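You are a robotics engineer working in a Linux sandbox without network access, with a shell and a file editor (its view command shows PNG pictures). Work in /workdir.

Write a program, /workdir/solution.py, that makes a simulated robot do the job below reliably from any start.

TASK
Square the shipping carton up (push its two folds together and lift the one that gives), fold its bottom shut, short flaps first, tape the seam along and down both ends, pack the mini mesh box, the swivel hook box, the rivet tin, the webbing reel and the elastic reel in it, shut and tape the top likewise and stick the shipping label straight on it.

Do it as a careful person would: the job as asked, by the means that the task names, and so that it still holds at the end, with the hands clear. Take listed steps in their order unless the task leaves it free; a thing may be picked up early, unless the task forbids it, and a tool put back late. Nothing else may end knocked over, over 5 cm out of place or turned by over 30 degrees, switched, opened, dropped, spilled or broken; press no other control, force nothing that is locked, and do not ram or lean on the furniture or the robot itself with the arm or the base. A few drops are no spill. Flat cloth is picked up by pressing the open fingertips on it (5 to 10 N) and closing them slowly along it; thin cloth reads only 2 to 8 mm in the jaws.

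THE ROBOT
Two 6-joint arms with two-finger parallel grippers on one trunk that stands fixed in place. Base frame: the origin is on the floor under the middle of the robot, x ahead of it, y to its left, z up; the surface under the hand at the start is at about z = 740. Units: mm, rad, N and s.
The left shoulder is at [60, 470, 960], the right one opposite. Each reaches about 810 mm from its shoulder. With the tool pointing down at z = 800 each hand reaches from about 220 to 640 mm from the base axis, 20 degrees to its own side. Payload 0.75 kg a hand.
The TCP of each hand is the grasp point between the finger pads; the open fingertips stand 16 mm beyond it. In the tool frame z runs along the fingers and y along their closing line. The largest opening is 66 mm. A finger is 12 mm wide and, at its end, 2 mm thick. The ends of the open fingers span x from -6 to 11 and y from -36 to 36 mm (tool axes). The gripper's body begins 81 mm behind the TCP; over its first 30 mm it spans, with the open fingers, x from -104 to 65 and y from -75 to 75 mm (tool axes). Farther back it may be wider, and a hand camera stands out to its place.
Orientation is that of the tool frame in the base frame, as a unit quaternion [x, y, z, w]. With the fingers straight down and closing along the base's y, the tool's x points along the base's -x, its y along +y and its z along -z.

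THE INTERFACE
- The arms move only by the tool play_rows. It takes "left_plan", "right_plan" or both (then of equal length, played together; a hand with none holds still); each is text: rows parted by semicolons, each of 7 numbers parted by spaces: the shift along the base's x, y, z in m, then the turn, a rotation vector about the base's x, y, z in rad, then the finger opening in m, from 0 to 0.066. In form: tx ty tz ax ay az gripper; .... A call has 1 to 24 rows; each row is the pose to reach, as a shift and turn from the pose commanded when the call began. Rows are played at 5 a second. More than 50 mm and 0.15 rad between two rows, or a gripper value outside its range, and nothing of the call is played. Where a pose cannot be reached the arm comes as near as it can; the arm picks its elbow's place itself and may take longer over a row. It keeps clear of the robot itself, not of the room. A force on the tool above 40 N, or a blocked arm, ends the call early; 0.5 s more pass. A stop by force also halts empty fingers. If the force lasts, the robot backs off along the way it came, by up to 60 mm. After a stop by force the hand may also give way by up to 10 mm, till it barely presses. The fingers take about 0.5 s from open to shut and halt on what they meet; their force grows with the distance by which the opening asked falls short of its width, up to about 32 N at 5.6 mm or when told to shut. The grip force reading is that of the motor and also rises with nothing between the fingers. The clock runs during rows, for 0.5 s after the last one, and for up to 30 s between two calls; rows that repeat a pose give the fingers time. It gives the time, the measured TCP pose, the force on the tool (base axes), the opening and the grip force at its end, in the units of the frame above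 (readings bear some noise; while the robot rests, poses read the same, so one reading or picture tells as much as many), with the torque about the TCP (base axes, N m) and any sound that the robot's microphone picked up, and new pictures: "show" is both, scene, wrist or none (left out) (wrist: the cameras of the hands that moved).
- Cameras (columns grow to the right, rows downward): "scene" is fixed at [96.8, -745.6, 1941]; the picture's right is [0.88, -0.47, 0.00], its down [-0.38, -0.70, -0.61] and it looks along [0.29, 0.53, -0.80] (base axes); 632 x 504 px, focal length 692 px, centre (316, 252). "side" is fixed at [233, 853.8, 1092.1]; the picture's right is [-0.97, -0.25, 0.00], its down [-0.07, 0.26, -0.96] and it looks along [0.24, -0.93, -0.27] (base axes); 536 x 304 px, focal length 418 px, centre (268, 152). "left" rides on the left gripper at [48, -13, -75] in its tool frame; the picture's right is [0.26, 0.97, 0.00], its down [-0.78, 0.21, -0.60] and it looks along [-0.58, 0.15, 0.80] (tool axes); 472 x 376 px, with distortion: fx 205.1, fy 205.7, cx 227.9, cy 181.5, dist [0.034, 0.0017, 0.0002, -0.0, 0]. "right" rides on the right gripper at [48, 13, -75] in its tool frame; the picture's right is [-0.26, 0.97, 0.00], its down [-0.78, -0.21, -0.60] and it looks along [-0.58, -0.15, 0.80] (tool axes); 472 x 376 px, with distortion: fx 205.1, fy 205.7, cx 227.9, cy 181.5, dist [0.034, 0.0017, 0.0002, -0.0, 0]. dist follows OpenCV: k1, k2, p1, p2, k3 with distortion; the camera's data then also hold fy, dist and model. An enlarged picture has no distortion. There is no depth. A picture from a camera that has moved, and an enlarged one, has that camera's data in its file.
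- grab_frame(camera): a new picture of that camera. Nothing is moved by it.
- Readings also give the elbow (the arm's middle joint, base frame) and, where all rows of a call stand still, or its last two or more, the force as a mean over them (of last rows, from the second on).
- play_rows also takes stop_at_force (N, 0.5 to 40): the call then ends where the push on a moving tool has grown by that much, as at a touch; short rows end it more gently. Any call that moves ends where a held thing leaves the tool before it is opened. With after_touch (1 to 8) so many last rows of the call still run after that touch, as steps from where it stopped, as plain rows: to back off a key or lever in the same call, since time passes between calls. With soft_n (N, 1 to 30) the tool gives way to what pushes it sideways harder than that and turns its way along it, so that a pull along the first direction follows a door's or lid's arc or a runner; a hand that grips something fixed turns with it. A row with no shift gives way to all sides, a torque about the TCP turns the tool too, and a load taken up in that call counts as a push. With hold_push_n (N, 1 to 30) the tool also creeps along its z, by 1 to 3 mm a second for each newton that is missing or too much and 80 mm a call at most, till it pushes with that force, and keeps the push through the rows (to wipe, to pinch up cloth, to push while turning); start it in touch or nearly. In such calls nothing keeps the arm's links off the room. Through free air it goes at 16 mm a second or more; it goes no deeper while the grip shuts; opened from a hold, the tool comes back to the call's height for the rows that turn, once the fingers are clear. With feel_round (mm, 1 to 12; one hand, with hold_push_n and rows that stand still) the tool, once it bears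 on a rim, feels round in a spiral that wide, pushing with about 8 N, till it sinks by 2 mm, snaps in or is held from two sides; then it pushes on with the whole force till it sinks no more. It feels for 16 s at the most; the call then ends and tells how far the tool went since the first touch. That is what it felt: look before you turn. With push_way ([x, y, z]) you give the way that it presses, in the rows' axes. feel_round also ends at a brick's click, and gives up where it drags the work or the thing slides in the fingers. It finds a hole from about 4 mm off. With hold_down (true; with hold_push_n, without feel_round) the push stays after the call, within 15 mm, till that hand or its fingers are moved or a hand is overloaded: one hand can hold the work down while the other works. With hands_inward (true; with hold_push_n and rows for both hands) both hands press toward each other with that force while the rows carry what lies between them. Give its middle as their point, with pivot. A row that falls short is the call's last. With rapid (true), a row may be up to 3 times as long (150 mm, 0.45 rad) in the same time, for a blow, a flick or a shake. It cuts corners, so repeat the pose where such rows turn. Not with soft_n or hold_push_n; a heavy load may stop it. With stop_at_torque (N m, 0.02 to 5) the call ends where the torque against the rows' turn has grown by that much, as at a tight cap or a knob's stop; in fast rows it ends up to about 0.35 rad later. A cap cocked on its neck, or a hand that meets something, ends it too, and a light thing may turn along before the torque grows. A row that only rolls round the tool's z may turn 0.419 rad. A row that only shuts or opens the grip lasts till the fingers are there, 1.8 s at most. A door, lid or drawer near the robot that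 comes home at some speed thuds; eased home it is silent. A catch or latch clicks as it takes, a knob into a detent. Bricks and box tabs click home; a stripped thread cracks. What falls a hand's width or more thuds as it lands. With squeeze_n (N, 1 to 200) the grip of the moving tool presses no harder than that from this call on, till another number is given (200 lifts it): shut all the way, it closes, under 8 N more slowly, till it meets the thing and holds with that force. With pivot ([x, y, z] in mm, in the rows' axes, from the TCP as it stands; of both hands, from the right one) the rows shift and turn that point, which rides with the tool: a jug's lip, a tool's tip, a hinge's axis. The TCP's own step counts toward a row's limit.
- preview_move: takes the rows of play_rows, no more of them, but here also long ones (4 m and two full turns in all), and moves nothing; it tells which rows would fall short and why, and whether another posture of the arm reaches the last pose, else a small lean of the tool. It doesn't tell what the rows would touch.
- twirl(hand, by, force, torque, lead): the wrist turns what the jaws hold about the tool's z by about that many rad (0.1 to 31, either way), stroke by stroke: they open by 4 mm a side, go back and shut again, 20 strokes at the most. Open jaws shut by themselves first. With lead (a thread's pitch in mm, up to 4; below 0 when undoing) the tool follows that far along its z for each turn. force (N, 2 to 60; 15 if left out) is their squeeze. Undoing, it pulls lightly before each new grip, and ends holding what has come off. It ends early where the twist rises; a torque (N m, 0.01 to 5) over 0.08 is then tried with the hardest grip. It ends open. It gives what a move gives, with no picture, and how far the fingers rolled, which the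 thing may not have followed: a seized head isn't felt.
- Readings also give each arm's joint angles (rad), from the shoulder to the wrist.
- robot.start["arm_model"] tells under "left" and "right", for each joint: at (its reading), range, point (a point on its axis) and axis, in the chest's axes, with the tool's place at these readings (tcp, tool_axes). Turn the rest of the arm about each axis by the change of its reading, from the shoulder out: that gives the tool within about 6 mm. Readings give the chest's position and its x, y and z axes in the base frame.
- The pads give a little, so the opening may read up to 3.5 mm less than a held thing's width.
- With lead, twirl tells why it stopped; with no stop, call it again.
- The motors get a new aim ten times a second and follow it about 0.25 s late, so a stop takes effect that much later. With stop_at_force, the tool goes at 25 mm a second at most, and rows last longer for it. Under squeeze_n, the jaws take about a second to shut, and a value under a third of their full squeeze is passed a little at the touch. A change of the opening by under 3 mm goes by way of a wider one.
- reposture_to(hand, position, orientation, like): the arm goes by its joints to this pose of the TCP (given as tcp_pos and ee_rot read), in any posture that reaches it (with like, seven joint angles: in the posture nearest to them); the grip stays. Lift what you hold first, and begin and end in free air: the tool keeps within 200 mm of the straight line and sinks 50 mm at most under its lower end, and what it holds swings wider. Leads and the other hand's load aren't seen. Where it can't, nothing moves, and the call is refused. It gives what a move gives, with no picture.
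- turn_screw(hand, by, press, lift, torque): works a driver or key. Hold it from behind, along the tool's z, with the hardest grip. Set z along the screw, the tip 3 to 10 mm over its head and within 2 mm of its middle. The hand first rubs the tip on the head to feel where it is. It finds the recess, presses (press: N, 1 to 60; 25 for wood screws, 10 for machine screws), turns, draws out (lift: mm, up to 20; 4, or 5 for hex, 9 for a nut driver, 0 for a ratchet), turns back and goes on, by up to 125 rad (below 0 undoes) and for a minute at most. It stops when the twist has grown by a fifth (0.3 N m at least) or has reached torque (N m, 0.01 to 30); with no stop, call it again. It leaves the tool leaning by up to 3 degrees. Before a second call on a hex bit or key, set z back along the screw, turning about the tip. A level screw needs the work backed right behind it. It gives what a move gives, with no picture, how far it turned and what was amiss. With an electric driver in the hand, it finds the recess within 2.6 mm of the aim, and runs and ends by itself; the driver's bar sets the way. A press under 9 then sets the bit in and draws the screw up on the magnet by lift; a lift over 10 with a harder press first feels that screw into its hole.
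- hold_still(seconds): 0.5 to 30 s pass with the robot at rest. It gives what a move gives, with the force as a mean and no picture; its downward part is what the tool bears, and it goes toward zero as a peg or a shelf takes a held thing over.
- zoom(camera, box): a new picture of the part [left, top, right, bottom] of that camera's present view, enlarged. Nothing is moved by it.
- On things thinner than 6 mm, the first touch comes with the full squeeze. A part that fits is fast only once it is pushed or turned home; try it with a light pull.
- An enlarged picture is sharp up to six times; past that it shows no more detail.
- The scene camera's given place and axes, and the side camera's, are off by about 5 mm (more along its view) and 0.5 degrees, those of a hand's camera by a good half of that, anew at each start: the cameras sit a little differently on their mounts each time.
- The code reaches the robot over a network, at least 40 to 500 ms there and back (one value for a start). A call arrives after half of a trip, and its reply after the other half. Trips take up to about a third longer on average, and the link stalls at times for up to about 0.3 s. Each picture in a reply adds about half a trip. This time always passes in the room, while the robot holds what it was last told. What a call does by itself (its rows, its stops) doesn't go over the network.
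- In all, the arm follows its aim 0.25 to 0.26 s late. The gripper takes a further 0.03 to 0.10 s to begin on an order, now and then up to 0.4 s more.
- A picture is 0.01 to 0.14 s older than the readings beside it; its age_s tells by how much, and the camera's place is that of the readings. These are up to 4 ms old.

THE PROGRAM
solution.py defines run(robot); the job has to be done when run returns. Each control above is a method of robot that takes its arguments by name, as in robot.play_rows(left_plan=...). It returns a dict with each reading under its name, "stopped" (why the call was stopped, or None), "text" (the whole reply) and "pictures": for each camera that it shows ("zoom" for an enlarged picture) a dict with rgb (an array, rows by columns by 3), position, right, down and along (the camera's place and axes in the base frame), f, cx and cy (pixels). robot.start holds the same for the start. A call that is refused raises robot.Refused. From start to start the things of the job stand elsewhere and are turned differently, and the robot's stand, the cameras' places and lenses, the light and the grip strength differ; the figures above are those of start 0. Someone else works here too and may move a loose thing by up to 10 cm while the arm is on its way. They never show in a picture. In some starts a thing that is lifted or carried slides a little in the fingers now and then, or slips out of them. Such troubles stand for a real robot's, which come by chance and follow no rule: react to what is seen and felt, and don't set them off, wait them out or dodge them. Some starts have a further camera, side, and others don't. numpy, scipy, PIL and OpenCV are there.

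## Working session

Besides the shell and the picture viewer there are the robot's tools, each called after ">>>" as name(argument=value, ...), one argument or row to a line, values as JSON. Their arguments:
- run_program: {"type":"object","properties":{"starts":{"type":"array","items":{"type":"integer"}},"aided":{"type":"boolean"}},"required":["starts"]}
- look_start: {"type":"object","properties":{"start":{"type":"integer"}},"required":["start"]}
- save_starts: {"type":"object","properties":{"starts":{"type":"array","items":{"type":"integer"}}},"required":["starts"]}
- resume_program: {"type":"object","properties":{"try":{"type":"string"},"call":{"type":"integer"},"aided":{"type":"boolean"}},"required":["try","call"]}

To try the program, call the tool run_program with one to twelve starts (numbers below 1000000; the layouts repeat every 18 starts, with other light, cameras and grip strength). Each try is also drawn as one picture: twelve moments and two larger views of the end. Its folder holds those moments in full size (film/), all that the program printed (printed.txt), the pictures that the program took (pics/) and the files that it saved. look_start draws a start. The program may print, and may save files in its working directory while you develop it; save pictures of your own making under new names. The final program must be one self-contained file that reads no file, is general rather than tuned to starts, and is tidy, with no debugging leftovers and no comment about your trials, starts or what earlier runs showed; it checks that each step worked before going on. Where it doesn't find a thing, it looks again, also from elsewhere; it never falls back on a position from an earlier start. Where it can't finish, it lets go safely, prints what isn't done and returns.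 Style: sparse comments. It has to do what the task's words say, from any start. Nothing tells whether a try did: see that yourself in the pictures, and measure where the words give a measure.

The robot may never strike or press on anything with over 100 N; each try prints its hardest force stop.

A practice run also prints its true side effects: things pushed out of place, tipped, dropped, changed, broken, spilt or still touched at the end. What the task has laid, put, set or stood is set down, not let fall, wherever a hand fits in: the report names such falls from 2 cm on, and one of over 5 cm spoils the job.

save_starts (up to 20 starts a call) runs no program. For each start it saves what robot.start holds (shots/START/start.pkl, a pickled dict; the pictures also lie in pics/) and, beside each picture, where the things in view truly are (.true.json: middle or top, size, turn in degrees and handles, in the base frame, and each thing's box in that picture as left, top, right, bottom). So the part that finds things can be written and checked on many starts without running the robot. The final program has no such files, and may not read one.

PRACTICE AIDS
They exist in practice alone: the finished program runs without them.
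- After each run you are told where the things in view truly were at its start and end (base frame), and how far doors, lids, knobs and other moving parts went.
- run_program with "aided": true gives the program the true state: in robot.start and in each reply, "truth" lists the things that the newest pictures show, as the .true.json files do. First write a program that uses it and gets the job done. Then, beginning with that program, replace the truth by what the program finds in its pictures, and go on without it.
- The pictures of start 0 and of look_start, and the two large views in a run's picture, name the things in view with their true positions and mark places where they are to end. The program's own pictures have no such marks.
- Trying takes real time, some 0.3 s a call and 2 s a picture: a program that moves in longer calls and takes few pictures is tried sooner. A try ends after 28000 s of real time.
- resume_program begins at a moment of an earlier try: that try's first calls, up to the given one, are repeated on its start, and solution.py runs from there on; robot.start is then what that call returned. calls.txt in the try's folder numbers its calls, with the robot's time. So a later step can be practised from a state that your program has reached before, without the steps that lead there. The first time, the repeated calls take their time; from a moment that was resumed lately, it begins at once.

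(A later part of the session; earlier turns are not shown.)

>>> run_program(
  starts=[0,3,5,9,10,12,16,17],
  aided=true,
)

```text
start 0: the program ran to its end; ended at 89 s after 49 calls; force stops 0; side effects: none; picture: runs/078_start0/film.png
truly, at the start (base frame, mm): shipping carton middle [445.0, -60.0, 742.0], turned -84.0 degrees; mini mesh box middle [599.0, 242.0, 762.0], turned -106.0 degrees; shipping carton inside top [400.0, -65.0, 828.0], turned -84.0 degrees; swivel hook box middle [529.0, 308.0, 757.0], turned -106.0 degrees; rivet tin middle [502.0, 210.0, 756.0], turned -106.0 degrees; webbing reel middle [447.0, 337.0, 759.0], turned -106.0 degrees; elastic reel middle [420.0, 240.0, 765.0], turned -106.0 degrees; shipping label middle [636.0, -415.0, 815.0], turned -95.0 degrees; shipping carton left bottom flap middle [351.0, -35.0, 749.0], turned to 0.0 degrees (shut 90.0, open 0.0); shipping carton front bottom flap middle [351.0, -70.0, 742.0], turned to 0.0 degrees (shut 90.0, open 0.0); shipping carton left wall middle [441.0, -25.0, 749.0], turned to 2.0 degrees (shut 90.0, open 0.0); picking tray middle [512.0, 266.0, 746.0], turned -106.0 degrees; shipping carton back bottom flap middle [370.0, -239.0, 752.0], turned to 0.0 degrees (shut 90.0, open 0.0); shipping carton back wall middle [463.0, -229.0, 752.0], turned to 178.0 degrees (shut 90.0, open 0.0); shipping carton left top flap middle [530.0, -15.0, 749.0], turned to 0.0 degrees (shut 90.0, open 0.0); shipping carton right bottom flap middle [378.0, -274.0, 745.0], turned to -0.0 degrees (shut 90.0, open 0.0)
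truly, at the end (base frame, mm): shipping carton middle [445.0, -60.0, 742.0], turned -84.0 degrees; mini mesh box middle [599.0, 242.0, 762.0], turned -106.0 degrees; shipping carton inside top [400.0, -65.0, 828.0], turned -84.0 degrees; swivel hook box middle [529.0, 308.0, 757.0], turned -106.0 degrees; rivet tin middle [502.0, 210.0, 756.0], turned -106.0 degrees; webbing reel middle [447.0, 337.0, 759.0], turned -106.0 degrees; elastic reel middle [420.0, 240.0, 765.0], turned -106.0 degrees; shipping label middle [636.0, -415.0, 815.0], turned -95.0 degrees; blue tape gun middle [421.0, -444.0, 769.0], turned -5.0 degrees; shipping carton right bottom flap middle [378.0, -274.0, 745.0], turned to -0.0 degrees (shut 90.0, open 0.0); shipping carton left wall middle [441.0, -25.0, 749.0], turned to 2.0 degrees (shut 90.0, open 0.0); shipping carton right wall middle [467.0, -264.0, 745.0], turned to 2.0 degrees (shut 90.0, open 0.0); shipping carton back bottom flap middle [370.0, -239.0, 752.0], turned to 0.0 degrees (shut 90.0, open 0.0); shipping carton back wall middle [463.0, -229.0, 752.0], turned to 178.0 degrees (shut 90.0, open 0.0); shipping carton left top flap middle [530.0, -15.0, 749.0], turned to 0.0 degrees (shut 90.0, open 0.0); shipping carton left bottom flap middle [351.0, -35.0, 749.0], turned to 0.0 degrees (shut 90.0, open 0.0)
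truly, parts that move: shipping carton left bottom flap turns from 90 (shut) to 0 (open) degrees: 0 at the start, 0 to 0 on the way, 0 at the end; shipping carton front bottom flap turns from 90 (shut) to 0 (open) degrees: 0 at the start, 0 to 0 on the way, 0 at the end; shipping carton left wall turns from 90 (shut) to 0 (open) degrees: 2 at the start, 2 to 2 on the way, 2 at the end; shipping carton back bottom flap turns from 90 (shut) to 0 (open) degrees: 0 at the start, 0 to 0 on the way, 0 at the end; shipping carton back wall turns from 90 (shut) to 0 (open) degrees: 178 at the start, 178 to 178 on the way, 178 at the end; shipping carton left top flap turns from 90 (shut) to 0 (open) degrees: 0 at the start, 0 to 0 on the way, 0 at the end; shipping carton right bottom flap turns from 90 (shut) to 0 (open) degrees: -0 at the start, -0 to -0 on the way, -0 at the end; shipping carton front top flap turns from 90 (shut) to 0 (open) degrees: 0 at the start, 0 to 0 on the way, 0 at the end

start 3: the program ran to its end; ended at 84 s after 49 calls; force stops 0; side effects: none; picture: runs/078_start3/film.png
truly, at the start (base frame, mm): shipping carton middle [484.0, -4.0, 742.0], turned -120.0 degrees; mini mesh box middle [550.0, 313.0, 762.0], turned 96.0 degrees; shipping carton inside top [445.0, 18.0, 828.0], turned -120.0 degrees; swivel hook box middle [639.0, 277.0, 757.0], turned 96.0 degrees; rivet tin middle [629.0, 379.0, 756.0], turned 96.0 degrees; webbing reel middle [726.0, 281.0, 759.0], turned 96.0 degrees; elastic reel middle [716.0, 381.0, 765.0], turned 96.0 degrees; shipping label middle [697.0, -387.0, 815.0], turned -78.0 degrees; shipping carton back bottom flap middle [319.0, -106.0, 752.0], turned to 0.0 degrees (shut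 90.0, open 0.0); shipping carton back wall middle [400.0, -152.0, 752.0], turned to 178.0 degrees (shut 90.0, open 0.0); shipping carton right bottom flap middle [305.0, -138.0, 745.0], turned to -0.0 degrees (shut 90.0, open 0.0); shipping carton right wall middle [383.0, -183.0, 745.0], turned to 2.0 degrees (shut 90.0, open 0.0); shipping carton front bottom flap middle [402.0, 42.0, 742.0], turned to 0.0 degrees (shut 90.0, open 0.0); shipping carton left bottom flap middle [423.0, 71.0, 749.0], turned to 0.0 degrees (shut 90.0, open 0.0); shipping carton back top flap middle [482.0, -198.0, 752.0], turned to 0.0 degrees (shut 90.0, open 0.0); shipping carton left wall middle [501.0, 26.0, 749.0], turned to 2.0 degrees (shut 90.0, open 0.0)
truly, at the end (base frame, mm): shipping carton middle [484.0, -4.0, 742.0], turned -120.0 degrees; mini mesh box middle [550.0, 313.0, 762.0], turned 96.0 degrees; shipping carton inside top [445.0, 18.0, 828.0], turned -120.0 degrees; swivel hook box middle [639.0, 277.0, 757.0], turned 96.0 degrees; rivet tin middle [629.0, 379.0, 756.0], turned 96.0 degrees; webbing reel middle [726.0, 281.0, 759.0], turned 96.0 degrees; elastic reel middle [716.0, 381.0, 765.0], turned 96.0 degrees; shipping label middle [697.0, -387.0, 815.0], turned -78.0 degrees; blue tape gun middle [433.0, -398.0, 769.0], turned 6.0 degrees; shipping carton left bottom flap middle [423.0, 71.0, 749.0], turned to 0.0 degrees (shut 90.0, open 0.0); shipping carton right top flap middle [461.0, -227.0, 745.0], turned to -0.0 degrees (shut 90.0, open 0.0); shipping carton back top flap middle [482.0, -198.0, 752.0], turned to 0.0 degrees (shut 90.0, open 0.0); shipping carton left wall middle [501.0, 26.0, 749.0], turned to 2.0 degrees (shut 90.0, open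 0.0); shipping carton front bottom flap middle [402.0, 42.0, 742.0], turned to 0.0 degrees (shut 90.0, open 0.0); shipping carton right wall middle [383.0, -183.0, 745.0], turned to 2.0 degrees (shut 90.0, open 0.0); shipping carton back wall middle [400.0, -152.0, 752.0], turned to 178.0 degrees (shut 90.0, open 0.0)
truly, parts that move: shipping carton back bottom flap turns from 90 (shut) to 0 (open) degrees: 0 at the start, 0 to 0 on the way, 0 at the end; shipping carton back wall turns from 90 (shut) to 0 (open) degrees: 178 at the start, 178 to 178 on the way, 178 at the end; shipping carton right bottom flap turns from 90 (shut) to 0 (open) degrees: -0 at the start, -0 to -0 on the way, -0 at the end; shipping carton right wall turns from 90 (shut) to 0 (open) degrees: 2 at the start, 2 to 2 on the way, 2 at the end; shipping carton front bottom flap turns from 90 (shut) to 0 (open) degrees: 0 at the start, 0 to 0 on the way, 0 at the end; shipping carton left bottom flap turns from 90 (shut) to 0 (open) degrees: 0 at the start, 0 to 0 on the way, 0 at the end; shipping carton back top flap turns from 90 (shut) to 0 (open) degrees: 0 at the start, 0 to 0 on the way, 0 at the end; shipping carton left wall turns from 90 (shut) to 0 (open) degrees: 2 at the start, 2 to 2 on the way, 2 at the end

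start 5: the program ran to its end; ended at 85 s after 49 calls; force stops 0; side effects: none; picture: runs/078_start5/film.png
truly, at the start (base frame, mm): shipping carton middle [315.0, -4.0, 742.0], turned -85.0 degrees; mini mesh box middle [648.0, 251.0, 762.0], turned -86.0 degrees; shipping carton inside top [270.0, -8.0, 828.0], turned -85.0 degrees; swivel hook box middle [560.0, 290.0, 757.0], turned -86.0 degrees; rivet tin middle [567.0, 188.0, 756.0], turned -86.0 degrees; webbing reel middle [473.0, 289.0, 759.0], turned -86.0 degrees; elastic reel middle [479.0, 189.0, 765.0], turned -86.0 degrees; shipping label middle [706.0, -410.0, 815.0], turned -89.0 degrees; shipping carton back wall middle [329.0, -174.0, 752.0], turned to 178.0 degrees (shut 90.0, open 0.0); shipping carton left top flap middle [402.0, 38.0, 749.0], turned to 0.0 degrees (shut 90.0, open 0.0); shipping carton left wall middle [312.0, 31.0, 749.0], turned to 2.0 degrees (shut 90.0, open 0.0); shipping carton back top flap middle [423.0, -166.0, 752.0], turned to 0.0 degrees (shut 90.0, open 0.0); shipping carton back bottom flap middle [236.0, -182.0, 752.0], turned to 0.0 degrees (shut 90.0, open 0.0); shipping carton front top flap middle [408.0, 4.0, 742.0], turned to 0.0 degrees (shut 90.0, open 0.0); picking tray middle [558.0, 245.0, 746.0], turned -86.0 degrees; shipping carton front bottom flap middle [221.0, -12.0, 742.0], turned to 0.0 degrees (shut 90.0, open 0.0)
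truly, at the end (base frame, mm): shipping carton middle [315.0, -4.0, 742.0], turned -85.0 degrees; mini mesh box middle [648.0, 251.0, 762.0], turned -86.0 degrees; shipping carton inside top [270.0, -8.0, 828.0], turned -85.0 degrees; swivel hook box middle [560.0, 290.0, 757.0], turned -86.0 degrees; rivet tin middle [567.0, 188.0, 756.0], turned -86.0 degrees; webbing reel middle [473.0, 289.0, 759.0], turned -86.0 degrees; elastic reel middle [479.0, 189.0, 765.0], turned -86.0 degrees; shipping label middle [706.0, -410.0, 815.0], turned -89.0 degrees; shipping carton left wall middle [312.0, 31.0, 749.0], turned to 2.0 degrees (shut 90.0, open 0.0); shipping carton right bottom flap middle [243.0, -216.0, 745.0], turned to -0.0 degrees (shut 90.0, open 0.0); shipping carton right wall middle [332.0, -209.0, 745.0], turned to 2.0 degrees (shut 90.0, open 0.0); shipping carton left bottom flap middle [222.0, 23.0, 749.0], turned to 0.0 degrees (shut 90.0, open 0.0); shipping carton back bottom flap middle [236.0, -182.0, 752.0], turned to 0.0 degrees (shut 90.0, open 0.0); shipping carton back wall middle [329.0, -174.0, 752.0], turned to 178.0 degrees (shut 90.0, open 0.0); shipping carton left top flap middle [402.0, 38.0, 749.0], turned to 0.0 degrees (shut 90.0, open 0.0); shipping carton right top flap middle [422.0, -201.0, 745.0], turned to -0.0 degrees (shut 90.0, open 0.0)
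truly, parts that move: shipping carton back wall turns from 90 (shut) to 0 (open) degrees: 178 at the start, 178 to 178 on the way, 178 at the end; shipping carton left top flap turns from 90 (shut) to 0 (open) degrees: 0 at the start, 0 to 0 on the way, 0 at the end; shipping carton left wall turns from 90 (shut) to 0 (open) degrees: 2 at the start, 2 to 2 on the way, 2 at the end; shipping carton back top flap turns from 90 (shut) to 0 (open) degrees: 0 at the start, 0 to 0 on the way, 0 at the end; shipping carton back bottom flap turns from 90 (shut) to 0 (open) degrees: 0 at the start, 0 to 0 on the way, 0 at the end; shipping carton front top flap turns from 90 (shut) to 0 (open) degrees: 0 at the start, 0 to 0 on the way, 0 at the end; shipping carton front bottom flap turns from 90 (shut) to 0 (open) degrees: 0 at the start, 0 to 0 on the way, 0 at the end; shipping carton left bottom flap turns from 90 (shut) to 0 (open) degrees: 0 at the start, 0 to 0 on the way, 0 at the end

start 9: the program ran to its end; ended at 90 s after 49 calls; force stops 0; side effects: none; picture: runs/078_start9/film.png
truly, at the start (base frame, mm): shipping carton middle [473.0, 58.0, 742.0], turned -86.0 degrees; mini mesh box middle [523.0, 319.0, 762.0], turned -92.0 degrees; shipping carton inside top [428.0, 55.0, 828.0], turned -86.0 degrees; swivel hook box middle [440.0, 368.0, 757.0], turned -92.0 degrees; rivet tin middle [436.0, 266.0, 756.0], turned -92.0 degrees; webbing reel middle [354.0, 376.0, 759.0], turned -92.0 degrees; elastic reel middle [349.0, 276.0, 765.0], turned -92.0 degrees; shipping label middle [671.0, -377.0, 815.0], turned -62.0 degrees; shipping carton back bottom flap middle [391.0, -118.0, 752.0], turned to 0.0 degrees (shut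 90.0, open 0.0); shipping carton front bottom flap middle [379.0, 52.0, 742.0], turned to 0.0 degrees (shut 90.0, open 0.0); shipping carton back wall middle [484.0, -111.0, 752.0], turned to 178.0 degrees (shut 90.0, open 0.0); shipping carton left bottom flap middle [380.0, 87.0, 749.0], turned to 0.0 degrees (shut 90.0, open 0.0); picking tray middle [433.0, 323.0, 746.0], turned -92.0 degrees; shipping carton left wall middle [470.0, 93.0, 749.0], turned to 2.0 degrees (shut 90.0, open 0.0); shipping carton back top flap middle [578.0, -105.0, 752.0], turned to 0.0 degrees (shut 90.0, open 0.0); blue tape gun middle [434.0, -308.0, 769.0], turned 16.0 degrees
truly, at the end (base frame, mm): shipping carton middle [473.0, 58.0, 742.0], turned -86.0 degrees; mini mesh box middle [523.0, 319.0, 762.0], turned -92.0 degrees; shipping carton inside top [428.0, 55.0, 828.0], turned -86.0 degrees; swivel hook box middle [440.0, 368.0, 757.0], turned -92.0 degrees; rivet tin middle [436.0, 266.0, 756.0], turned -92.0 degrees; webbing reel middle [354.0, 376.0, 759.0], turned -92.0 degrees; elastic reel middle [349.0, 276.0, 765.0], turned -92.0 degrees; shipping label middle [671.0, -377.0, 815.0], turned -62.0 degrees; blue tape gun middle [434.0, -308.0, 769.0], turned 16.0 degrees; picking tray middle [433.0, 323.0, 746.0], turned -92.0 degrees; shipping carton left wall middle [470.0, 93.0, 749.0], turned to 2.0 degrees (shut 90.0, open 0.0); shipping carton right bottom flap middle [397.0, -153.0, 745.0], turned to -0.0 degrees (shut 90.0, open 0.0); shipping carton left bottom flap middle [380.0, 87.0, 749.0], turned to 0.0 degrees (shut 90.0, open 0.0); shipping carton left top flap middle [560.0, 100.0, 749.0], turned to 0.0 degrees (shut 90.0, open 0.0); shipping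 carton back wall middle [484.0, -111.0, 752.0], turned to 178.0 degrees (shut 90.0, open 0.0); shipping carton back bottom flap middle [391.0, -118.0, 752.0], turned to 0.0 degrees (shut 90.0, open 0.0)
truly, parts that move: shipping carton back bottom flap turns from 90 (shut) to 0 (open) degrees: 0 at the start, 0 to 0 on the way, 0 at the end; shipping carton front bottom flap turns from 90 (shut) to 0 (open) degrees: 0 at the start, 0 to 0 on the way, 0 at the end; shipping carton back wall turns from 90 (shut) to 0 (open) degrees: 178 at the start, 178 to 178 on the way, 178 at the end; shipping carton left bottom flap turns from 90 (shut) to 0 (open) degrees: 0 at the start, 0 to 0 on the way, 0 at the end; shipping carton left wall turns from 90 (shut) to 0 (open) degrees: 2 at the start, 2 to 2 on the way, 2 at the end; shipping carton back top flap turns from 90 (shut) to 0 (open) degrees: 0 at the start, 0 to 0 on the way, 0 at the end; shipping carton right bottom flap turns from 90 (shut) to 0 (open) degrees: -0 at the start, -0 to -0 on the way, -0 at the end; shipping carton left top flap turns from 90 (shut) to 0 (open) degrees: 0 at the start, 0 to 0 on the way, 0 at the end

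start 10: the program ran to its end; ended at 89 s after 49 calls; force stops 0; side effects: none; picture: runs/078_start10/film.png
truly, at the start (base frame, mm): shipping carton middle [385.0, 102.0, 742.0], turned -102.0 degrees; mini mesh box middle [605.0, 254.0, 762.0], turned 180.0 degrees; shipping carton inside top [341.0, 111.0, 828.0], turned -102.0 degrees; swivel hook box middle [650.0, 339.0, 757.0], turned 180.0 degrees; rivet tin middle [548.0, 339.0, 756.0], turned 180.0 degrees; webbing reel middle [655.0, 426.0, 759.0], turned 180.0 degrees; elastic reel middle [555.0, 426.0, 765.0], turned 180.0 degrees; shipping label middle [607.0, -333.0, 815.0], turned -76.0 degrees; navy mesh sample middle [309.0, 705.0, 757.0]; shipping carton back bottom flap middle [258.0, -45.0, 752.0], turned to 0.0 degrees (shut 90.0, open 0.0); shipping carton back wall middle [349.0, -64.0, 752.0], turned to 178.0 degrees (shut 90.0, open 0.0); shipping carton right bottom flap middle [254.0, -80.0, 745.0], turned to -0.0 degrees (shut 90.0, open 0.0); shipping carton right wall middle [342.0, -99.0, 745.0], turned to 2.0 degrees (shut 90.0, open 0.0); shipping carton back top flap middle [441.0, -84.0, 752.0], turned to 0.0 degrees (shut 90.0, open 0.0); shipping carton front bottom flap middle [293.0, 122.0, 742.0], turned to 0.0 degrees (shut 90.0, open 0.0); shipping carton left bottom flap middle [304.0, 155.0, 749.0], turned to 0.0 degrees (shut 90.0, open 0.0)
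truly, at the end (base frame, mm): shipping carton middle [385.0, 102.0, 742.0], turned -102.0 degrees; mini mesh box middle [605.0, 254.0, 762.0], turned 180.0 degrees; shipping carton inside top [341.0, 111.0, 828.0], turned -102.0 degrees; swivel hook box middle [650.0, 339.0, 757.0], turned 180.0 degrees; rivet tin middle [548.0, 339.0, 756.0], turned 180.0 degrees; webbing reel middle [655.0, 426.0, 759.0], turned 180.0 degrees; elastic reel middle [555.0, 426.0, 765.0], turned 180.0 degrees; shipping label middle [607.0, -333.0, 815.0], turned -76.0 degrees; blue tape gun middle [356.0, -295.0, 769.0], turned -18.0 degrees; shipping carton left bottom flap middle [304.0, 155.0, 749.0], turned to 0.0 degrees (shut 90.0, open 0.0); shipping carton left wall middle [392.0, 136.0, 749.0], turned to 2.0 degrees (shut 90.0, open 0.0); shipping carton right top flap middle [430.0, -117.0, 745.0], turned to -0.0 degrees (shut 90.0, open 0.0); shipping carton right wall middle [342.0, -99.0, 745.0], turned to 2.0 degrees (shut 90.0, open 0.0); shipping carton back top flap middle [441.0, -84.0, 752.0], turned to 0.0 degrees (shut 90.0, open 0.0); shipping carton back wall middle [349.0, -64.0, 752.0], turned to 178.0 degrees (shut 90.0, open 0.0); shipping carton front bottom flap middle [293.0, 122.0, 742.0], turned to 0.0 degrees (shut 90.0, open 0.0)
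truly, parts that move: shipping carton back bottom flap turns from 90 (shut) to 0 (open) degrees: 0 at the start, 0 to 0 on the way, 0 at the end; shipping carton back wall turns from 90 (shut) to 0 (open) degrees: 178 at the start, 178 to 178 on the way, 178 at the end; shipping carton right bottom flap turns from 90 (shut) to 0 (open) degrees: -0 at the start, -0 to -0 on the way, -0 at the end; shipping carton right wall turns from 90 (shut) to 0 (open) degrees: 2 at the start, 2 to 2 on the way, 2 at the end; shipping carton back top flap turns from 90 (shut) to 0 (open) degrees: 0 at the start, 0 to 0 on the way, 0 at the end; shipping carton front bottom flap turns from 90 (shut) to 0 (open) degrees: 0 at the start, 0 to 0 on the way, 0 at the end; shipping carton left bottom flap turns from 90 (shut) to 0 (open) degrees: 0 at the start, 0 to 0 on the way, 0 at the end; shipping carton left wall turns from 90 (shut) to 0 (open) degrees: 2 at the start, 2 to 2 on the way, 2 at the end

start 12: the program ran to its end; ended at 76 s after 49 calls; force stops 0; side effects: none; picture: runs/078_start12/film.png
truly, at the start (base frame, mm): shipping carton middle [395.0, 143.0, 742.0], turned -76.0 degrees; mini mesh box middle [673.0, 500.0, 762.0], turned 6.0 degrees; shipping carton inside top [352.0, 132.0, 828.0], turned -76.0 degrees; swivel hook box middle [637.0, 411.0, 757.0], turned 6.0 degrees; rivet tin middle [739.0, 421.0, 756.0], turned 6.0 degrees; webbing reel middle [641.0, 324.0, 759.0], turned 6.0 degrees; elastic reel middle [740.0, 334.0, 765.0], turned 6.0 degrees; shipping label middle [640.0, -303.0, 815.0], turned -93.0 degrees; shipping carton back bottom flap middle [346.0, -45.0, 752.0], turned to 0.0 degrees (shut 90.0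, open 0.0); shipping carton back wall middle [437.0, -22.0, 752.0], turned to 178.0 degrees (shut 90.0, open 0.0); shipping carton front bottom flap middle [304.0, 120.0, 742.0], turned to 0.0 degrees (shut 90.0, open 0.0); shipping carton back top flap middle [528.0, 1.0, 752.0], turned to 0.0 degrees (shut 90.0, open 0.0); shipping carton left bottom flap middle [299.0, 155.0, 749.0], turned to 0.0 degrees (shut 90.0, open 0.0); shipping carton left wall middle [386.0, 177.0, 749.0], turned to 2.0 degrees (shut 90.0, open 0.0); shipping carton front top flap middle [486.0, 166.0, 742.0], turned to 0.0 degrees (shut 90.0, open 0.0); blue tape gun middle [410.0, -294.0, 769.0], turned 0.0 degrees
truly, at the end (base frame, mm): shipping carton middle [395.0, 143.0, 742.0], turned -76.0 degrees; mini mesh box middle [673.0, 500.0, 762.0], turned 6.0 degrees; shipping carton inside top [352.0, 132.0, 828.0], turned -76.0 degrees; swivel hook box middle [637.0, 411.0, 757.0], turned 6.0 degrees; rivet tin middle [739.0, 421.0, 756.0], turned 6.0 degrees; webbing reel middle [641.0, 324.0, 759.0], turned 6.0 degrees; elastic reel middle [740.0, 334.0, 765.0], turned 6.0 degrees; shipping label middle [640.0, -303.0, 815.0], turned -93.0 degrees; blue tape gun middle [410.0, -294.0, 769.0], turned 0.0 degrees; shipping carton right bottom flap middle [358.0, -78.0, 745.0], turned to -0.0 degrees (shut 90.0, open 0.0); shipping carton left wall middle [386.0, 177.0, 749.0], turned to 2.0 degrees (shut 90.0, open 0.0); shipping carton back bottom flap middle [346.0, -45.0, 752.0], turned to 0.0 degrees (shut 90.0, open 0.0); shipping carton left top flap middle [474.0, 199.0, 749.0], turned to 0.0 degrees (shut 90.0, open 0.0); shipping carton right wall middle [445.0, -56.0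, 745.0], turned to 2.0 degrees (shut 90.0, open 0.0); shipping carton left bottom flap middle [299.0, 155.0, 749.0], turned to 0.0 degrees (shut 90.0, open 0.0); shipping carton back wall middle [437.0, -22.0, 752.0], turned to 178.0 degrees (shut 90.0, open 0.0)
truly, parts that move: shipping carton back bottom flap turns from 90 (shut) to 0 (open) degrees: 0 at the start, 0 to 0 on the way, 0 at the end; shipping carton back wall turns from 90 (shut) to 0 (open) degrees: 178 at the start, 178 to 178 on the way, 178 at the end; shipping carton front bottom flap turns from 90 (shut) to 0 (open) degrees: 0 at the start, 0 to 0 on the way, 0 at the end; shipping carton back top flap turns from 90 (shut) to 0 (open) degrees: 0 at the start, 0 to 0 on the way, 0 at the end; shipping carton left bottom flap turns from 90 (shut) to 0 (open) degrees: 0 at the start, 0 to 0 on the way, 0 at the end; shipping carton left wall turns from 90 (shut) to 0 (open) degrees: 2 at the start, 2 to 2 on the way, 2 at the end; shipping carton front top flap turns from 90 (shut) to 0 (open) degrees: 0 at the start, 0 to 0 on the way, 0 at the end; shipping carton left top flap turns from 90 (shut) to 0 (open) degrees: 0 at the start, 0 to 0 on the way, 0 at the end

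start 16: the program ran to its end; ended at 88 s after 49 calls; force stops 0; side effects: none; picture: runs/078_start16/film.png
truly, at the start (base frame, mm): shipping carton middle [477.0, -42.0, 742.0], turned -83.0 degrees; mini mesh box middle [524.0, 330.0, 762.0], turned -2.0 degrees; shipping carton inside top [433.0, -47.0, 828.0], turned -83.0 degrees; swivel hook box middle [476.0, 246.0, 757.0], turned -2.0 degrees; rivet tin middle [578.0, 243.0, 756.0], turned -2.0 degrees; webbing reel middle [468.0, 160.0, 759.0], turned -2.0 degrees; elastic reel middle [568.0, 156.0, 765.0], turned -2.0 degrees; shipping label middle [709.0, -440.0, 815.0], turned -115.0 degrees; picking tray middle [521.0, 240.0, 746.0], turned -2.0 degrees; shipping carton front bottom flap middle [384.0, -53.0, 742.0], turned to 0.0 degrees (shut 90.0, open 0.0); shipping carton left bottom flap middle [384.0, -18.0, 749.0], turned to 0.0 degrees (shut 90.0, open 0.0); shipping carton back bottom flap middle [405.0, -222.0, 752.0], turned to 0.0 degrees (shut 90.0, open 0.0); shipping carton right bottom flap middle [413.0, -256.0, 745.0], turned to -0.0 degrees (shut 90.0, open 0.0); shipping carton left wall middle [473.0, -7.0, 749.0], turned to 2.0 degrees (shut 90.0, open 0.0); shipping carton back wall middle [498.0, -211.0, 752.0], turned to 178.0 degrees (shut 90.0, open 0.0); shipping carton right wall middle [502.0, -246.0, 745.0], turned to 2.0 degrees (shut 90.0, open 0.0)
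truly, at the end (base frame, mm): shipping carton middle [477.0, -42.0, 742.0], turned -83.0 degrees; mini mesh box middle [524.0, 330.0, 762.0], turned -2.0 degrees; shipping carton inside top [433.0, -47.0, 828.0], turned -83.0 degrees; swivel hook box middle [476.0, 246.0, 757.0], turned -2.0 degrees; rivet tin middle [578.0, 243.0, 756.0], turned -2.0 degrees; webbing reel middle [468.0, 160.0, 759.0], turned -2.0 degrees; elastic reel middle [568.0, 156.0, 765.0], turned -2.0 degrees; shipping label middle [709.0, -440.0, 815.0], turned -115.0 degrees; blue tape gun middle [455.0, -468.0, 769.0], turned 19.0 degrees; shipping carton right bottom flap middle [413.0, -256.0, 745.0], turned to -0.0 degrees (shut 90.0, open 0.0); shipping carton left wall middle [473.0, -7.0, 749.0], turned to 2.0 degrees (shut 90.0, open 0.0); shipping carton right wall middle [502.0, -246.0, 745.0], turned to 2.0 degrees (shut 90.0, open 0.0); picking tray middle [521.0, 240.0, 746.0], turned -2.0 degrees; shipping carton back bottom flap middle [405.0, -222.0, 752.0], turned to 0.0 degrees (shut 90.0, open 0.0); shipping carton back wall middle [498.0, -211.0, 752.0], turned to 178.0 degrees (shut 90.0, open 0.0); shipping carton left bottom flap middle [384.0, -18.0, 749.0], turned to 0.0 degrees (shut 90.0, open 0.0)
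truly, parts that move: shipping carton front bottom flap turns from 90 (shut) to 0 (open) degrees: 0 at the start, 0 to 0 on the way, 0 at the end; shipping carton left bottom flap turns from 90 (shut) to 0 (open) degrees: 0 at the start, 0 to 0 on the way, 0 at the end; shipping carton back bottom flap turns from 90 (shut) to 0 (open) degrees: 0 at the start, 0 to 0 on the way, 0 at the end; shipping carton right bottom flap turns from 90 (shut) to 0 (open) degrees: -0 at the start, -0 to -0 on the way, -0 at the end; shipping carton left wall turns from 90 (shut) to 0 (open) degrees: 2 at the start, 2 to 2 on the way, 2 at the end; shipping carton back wall turns from 90 (shut) to 0 (open) degrees: 178 at the start, 178 to 178 on the way, 178 at the end; shipping carton right wall turns from 90 (shut) to 0 (open) degrees: 2 at the start, 2 to 2 on the way, 2 at the end; shipping carton front top flap turns from 90 (shut) to 0 (open) degrees: 0 at the start, 0 to 0 on the way, 0 at the end

start 17: the program ran to its end; ended at 79 s after 49 calls; force stops 0; side effects: none; picture: runs/078_start17/film.png
truly, at the start (base frame, mm): shipping carton middle [396.0, 5.0, 742.0], turned -87.0 degrees; mini mesh box middle [341.0, 398.0, 762.0], turned 13.0 degrees; shipping carton inside top [351.0, 2.0, 828.0], turned -87.0 degrees; swivel hook box middle [316.0, 305.0, 757.0], turned 13.0 degrees; rivet tin middle [415.0, 328.0, 756.0], turned 13.0 degrees; webbing reel middle [331.0, 219.0, 759.0], turned 13.0 degrees; elastic reel middle [428.0, 241.0, 765.0], turned 13.0 degrees; shipping label middle [649.0, -408.0, 815.0], turned -82.0 degrees; shipping carton back bottom flap middle [311.0, -170.0, 752.0], turned to 0.0 degrees (shut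 90.0, open 0.0); shipping carton back wall middle [405.0, -165.0, 752.0], turned to 178.0 degrees (shut 90.0, open 0.0); picking tray middle [361.0, 310.0, 746.0], turned 13.0 degrees; shipping carton front bottom flap middle [302.0, 0.0, 742.0], turned to 0.0 degrees (shut 90.0, open 0.0); shipping carton left bottom flap middle [304.0, 35.0, 749.0], turned to 0.0 degrees (shut 90.0, open 0.0); shipping carton left wall middle [394.0, 40.0, 749.0], turned to 2.0 degrees (shut 90.0, open 0.0); shipping carton back top flap middle [499.0, -160.0, 752.0], turned to 0.0 degrees (shut 90.0, open 0.0); shipping carton front top flap middle [490.0, 10.0, 742.0], turned to 0.0 degrees (shut 90.0, open 0.0)
truly, at the end (base frame, mm): shipping carton middle [396.0, 5.0, 742.0], turned -87.0 degrees; mini mesh box middle [341.0, 398.0, 762.0], turned 13.0 degrees; shipping carton inside top [351.0, 2.0, 828.0], turned -87.0 degrees; swivel hook box middle [316.0, 305.0, 757.0], turned 13.0 degrees; rivet tin middle [415.0, 328.0, 756.0], turned 13.0 degrees; webbing reel middle [331.0, 219.0, 759.0], turned 13.0 degrees; elastic reel middle [428.0, 241.0, 765.0], turned 13.0 degrees; shipping label middle [649.0, -408.0, 815.0], turned -82.0 degrees; blue tape gun middle [366.0, -337.0, 769.0], turned -26.0 degrees; shipping carton left wall middle [394.0, 40.0, 749.0], turned to 2.0 degrees (shut 90.0, open 0.0); shipping carton right bottom flap middle [317.0, -205.0, 745.0], turned to -0.0 degrees (shut 90.0, open 0.0); shipping carton left bottom flap middle [304.0, 35.0, 749.0], turned to 0.0 degrees (shut 90.0, open 0.0); picking tray middle [361.0, 310.0, 746.0], turned 13.0 degrees; shipping carton left top flap middle [484.0, 45.0, 749.0], turned to 0.0 degrees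 (shut 90.0, open 0.0); shipping carton back wall middle [405.0, -165.0, 752.0], turned to 178.0 degrees (shut 90.0, open 0.0); shipping carton back bottom flap middle [311.0, -170.0, 752.0], turned to 0.0 degrees (shut 90.0, open 0.0)
truly, parts that move: shipping carton back bottom flap turns from 90 (shut) to 0 (open) degrees: 0 at the start, 0 to 0 on the way, 0 at the end; shipping carton back wall turns from 90 (shut) to 0 (open) degrees: 178 at the start, 178 to 178 on the way, 178 at the end; shipping carton front bottom flap turns from 90 (shut) to 0 (open) degrees: 0 at the start, 0 to 0 on the way, 0 at the end; shipping carton left bottom flap turns from 90 (shut) to 0 (open) degrees: 0 at the start, 0 to 0 on the way, 0 at the end; shipping carton left wall turns from 90 (shut) to 0 (open) degrees: 2 at the start, 2 to 2 on the way, 2 at the end; shipping carton back top flap turns from 90 (shut) to 0 (open) degrees: 0 at the start, 0 to 0 on the way, 0 at the end; shipping carton front top flap turns from 90 (shut) to 0 (open) degrees: 0 at the start, 0 to 0 on the way, 0 at the end; shipping carton left top flap turns from 90 (shut) to 0 (open) degrees: 0 at the start, 0 to 0 on the way, 0 at the end
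```

```bash
cd /workdir
cat > sv.py <<'E'
import pickle,cv2,numpy as np,glob
def load(s,run='078'): return pickle.load(open(f'/workdir/runs/{run}_start{s}/survey.pkl','rb'))
def grid(ims,cols,scale=1,name='a'):
    h,w=max(i.shape[0] for i in ims),max(i.shape[1] for i in ims);ims=[np.pad(i,((0,h-i.shape[0]),(0,w-i.shape[1]),(0,0))) for i in ims];ims+=[ims[0]*0]*(-len(ims)%cols)
    im=np.vstack([np.hstack(ims[i:i+cols]) for i in range(0,len(ims),cols)])[...,::-1]
    cv2.imwrite(f'/workdir/v/{name}.png',cv2.resize(im,None,fx=scale,fy=scale,interpolation=cv2.INTER_AREA if scale<1 else cv2.INTER_CUBIC))
E
python3 - <<'E'
from sv import *
ims=[]
for s in (3,10,17):
    D=load(s);ims+=[D[0]['pics']['left']['rgb'],D[0]['pics']['right']['rgb'],D[4]['pics']['right']['rgb'],D[6]['pics']['right']['rgb']]
D=load(9);ims+=[D[8]['pics']['left']['rgb'],D[9]['pics']['right']['rgb'],D[10]['pics']['left']['rgb'],D[10]['pics']['right']['rgb']]
grid([i[:300] for i in ims],4)
E
```

```text
(no output)
```

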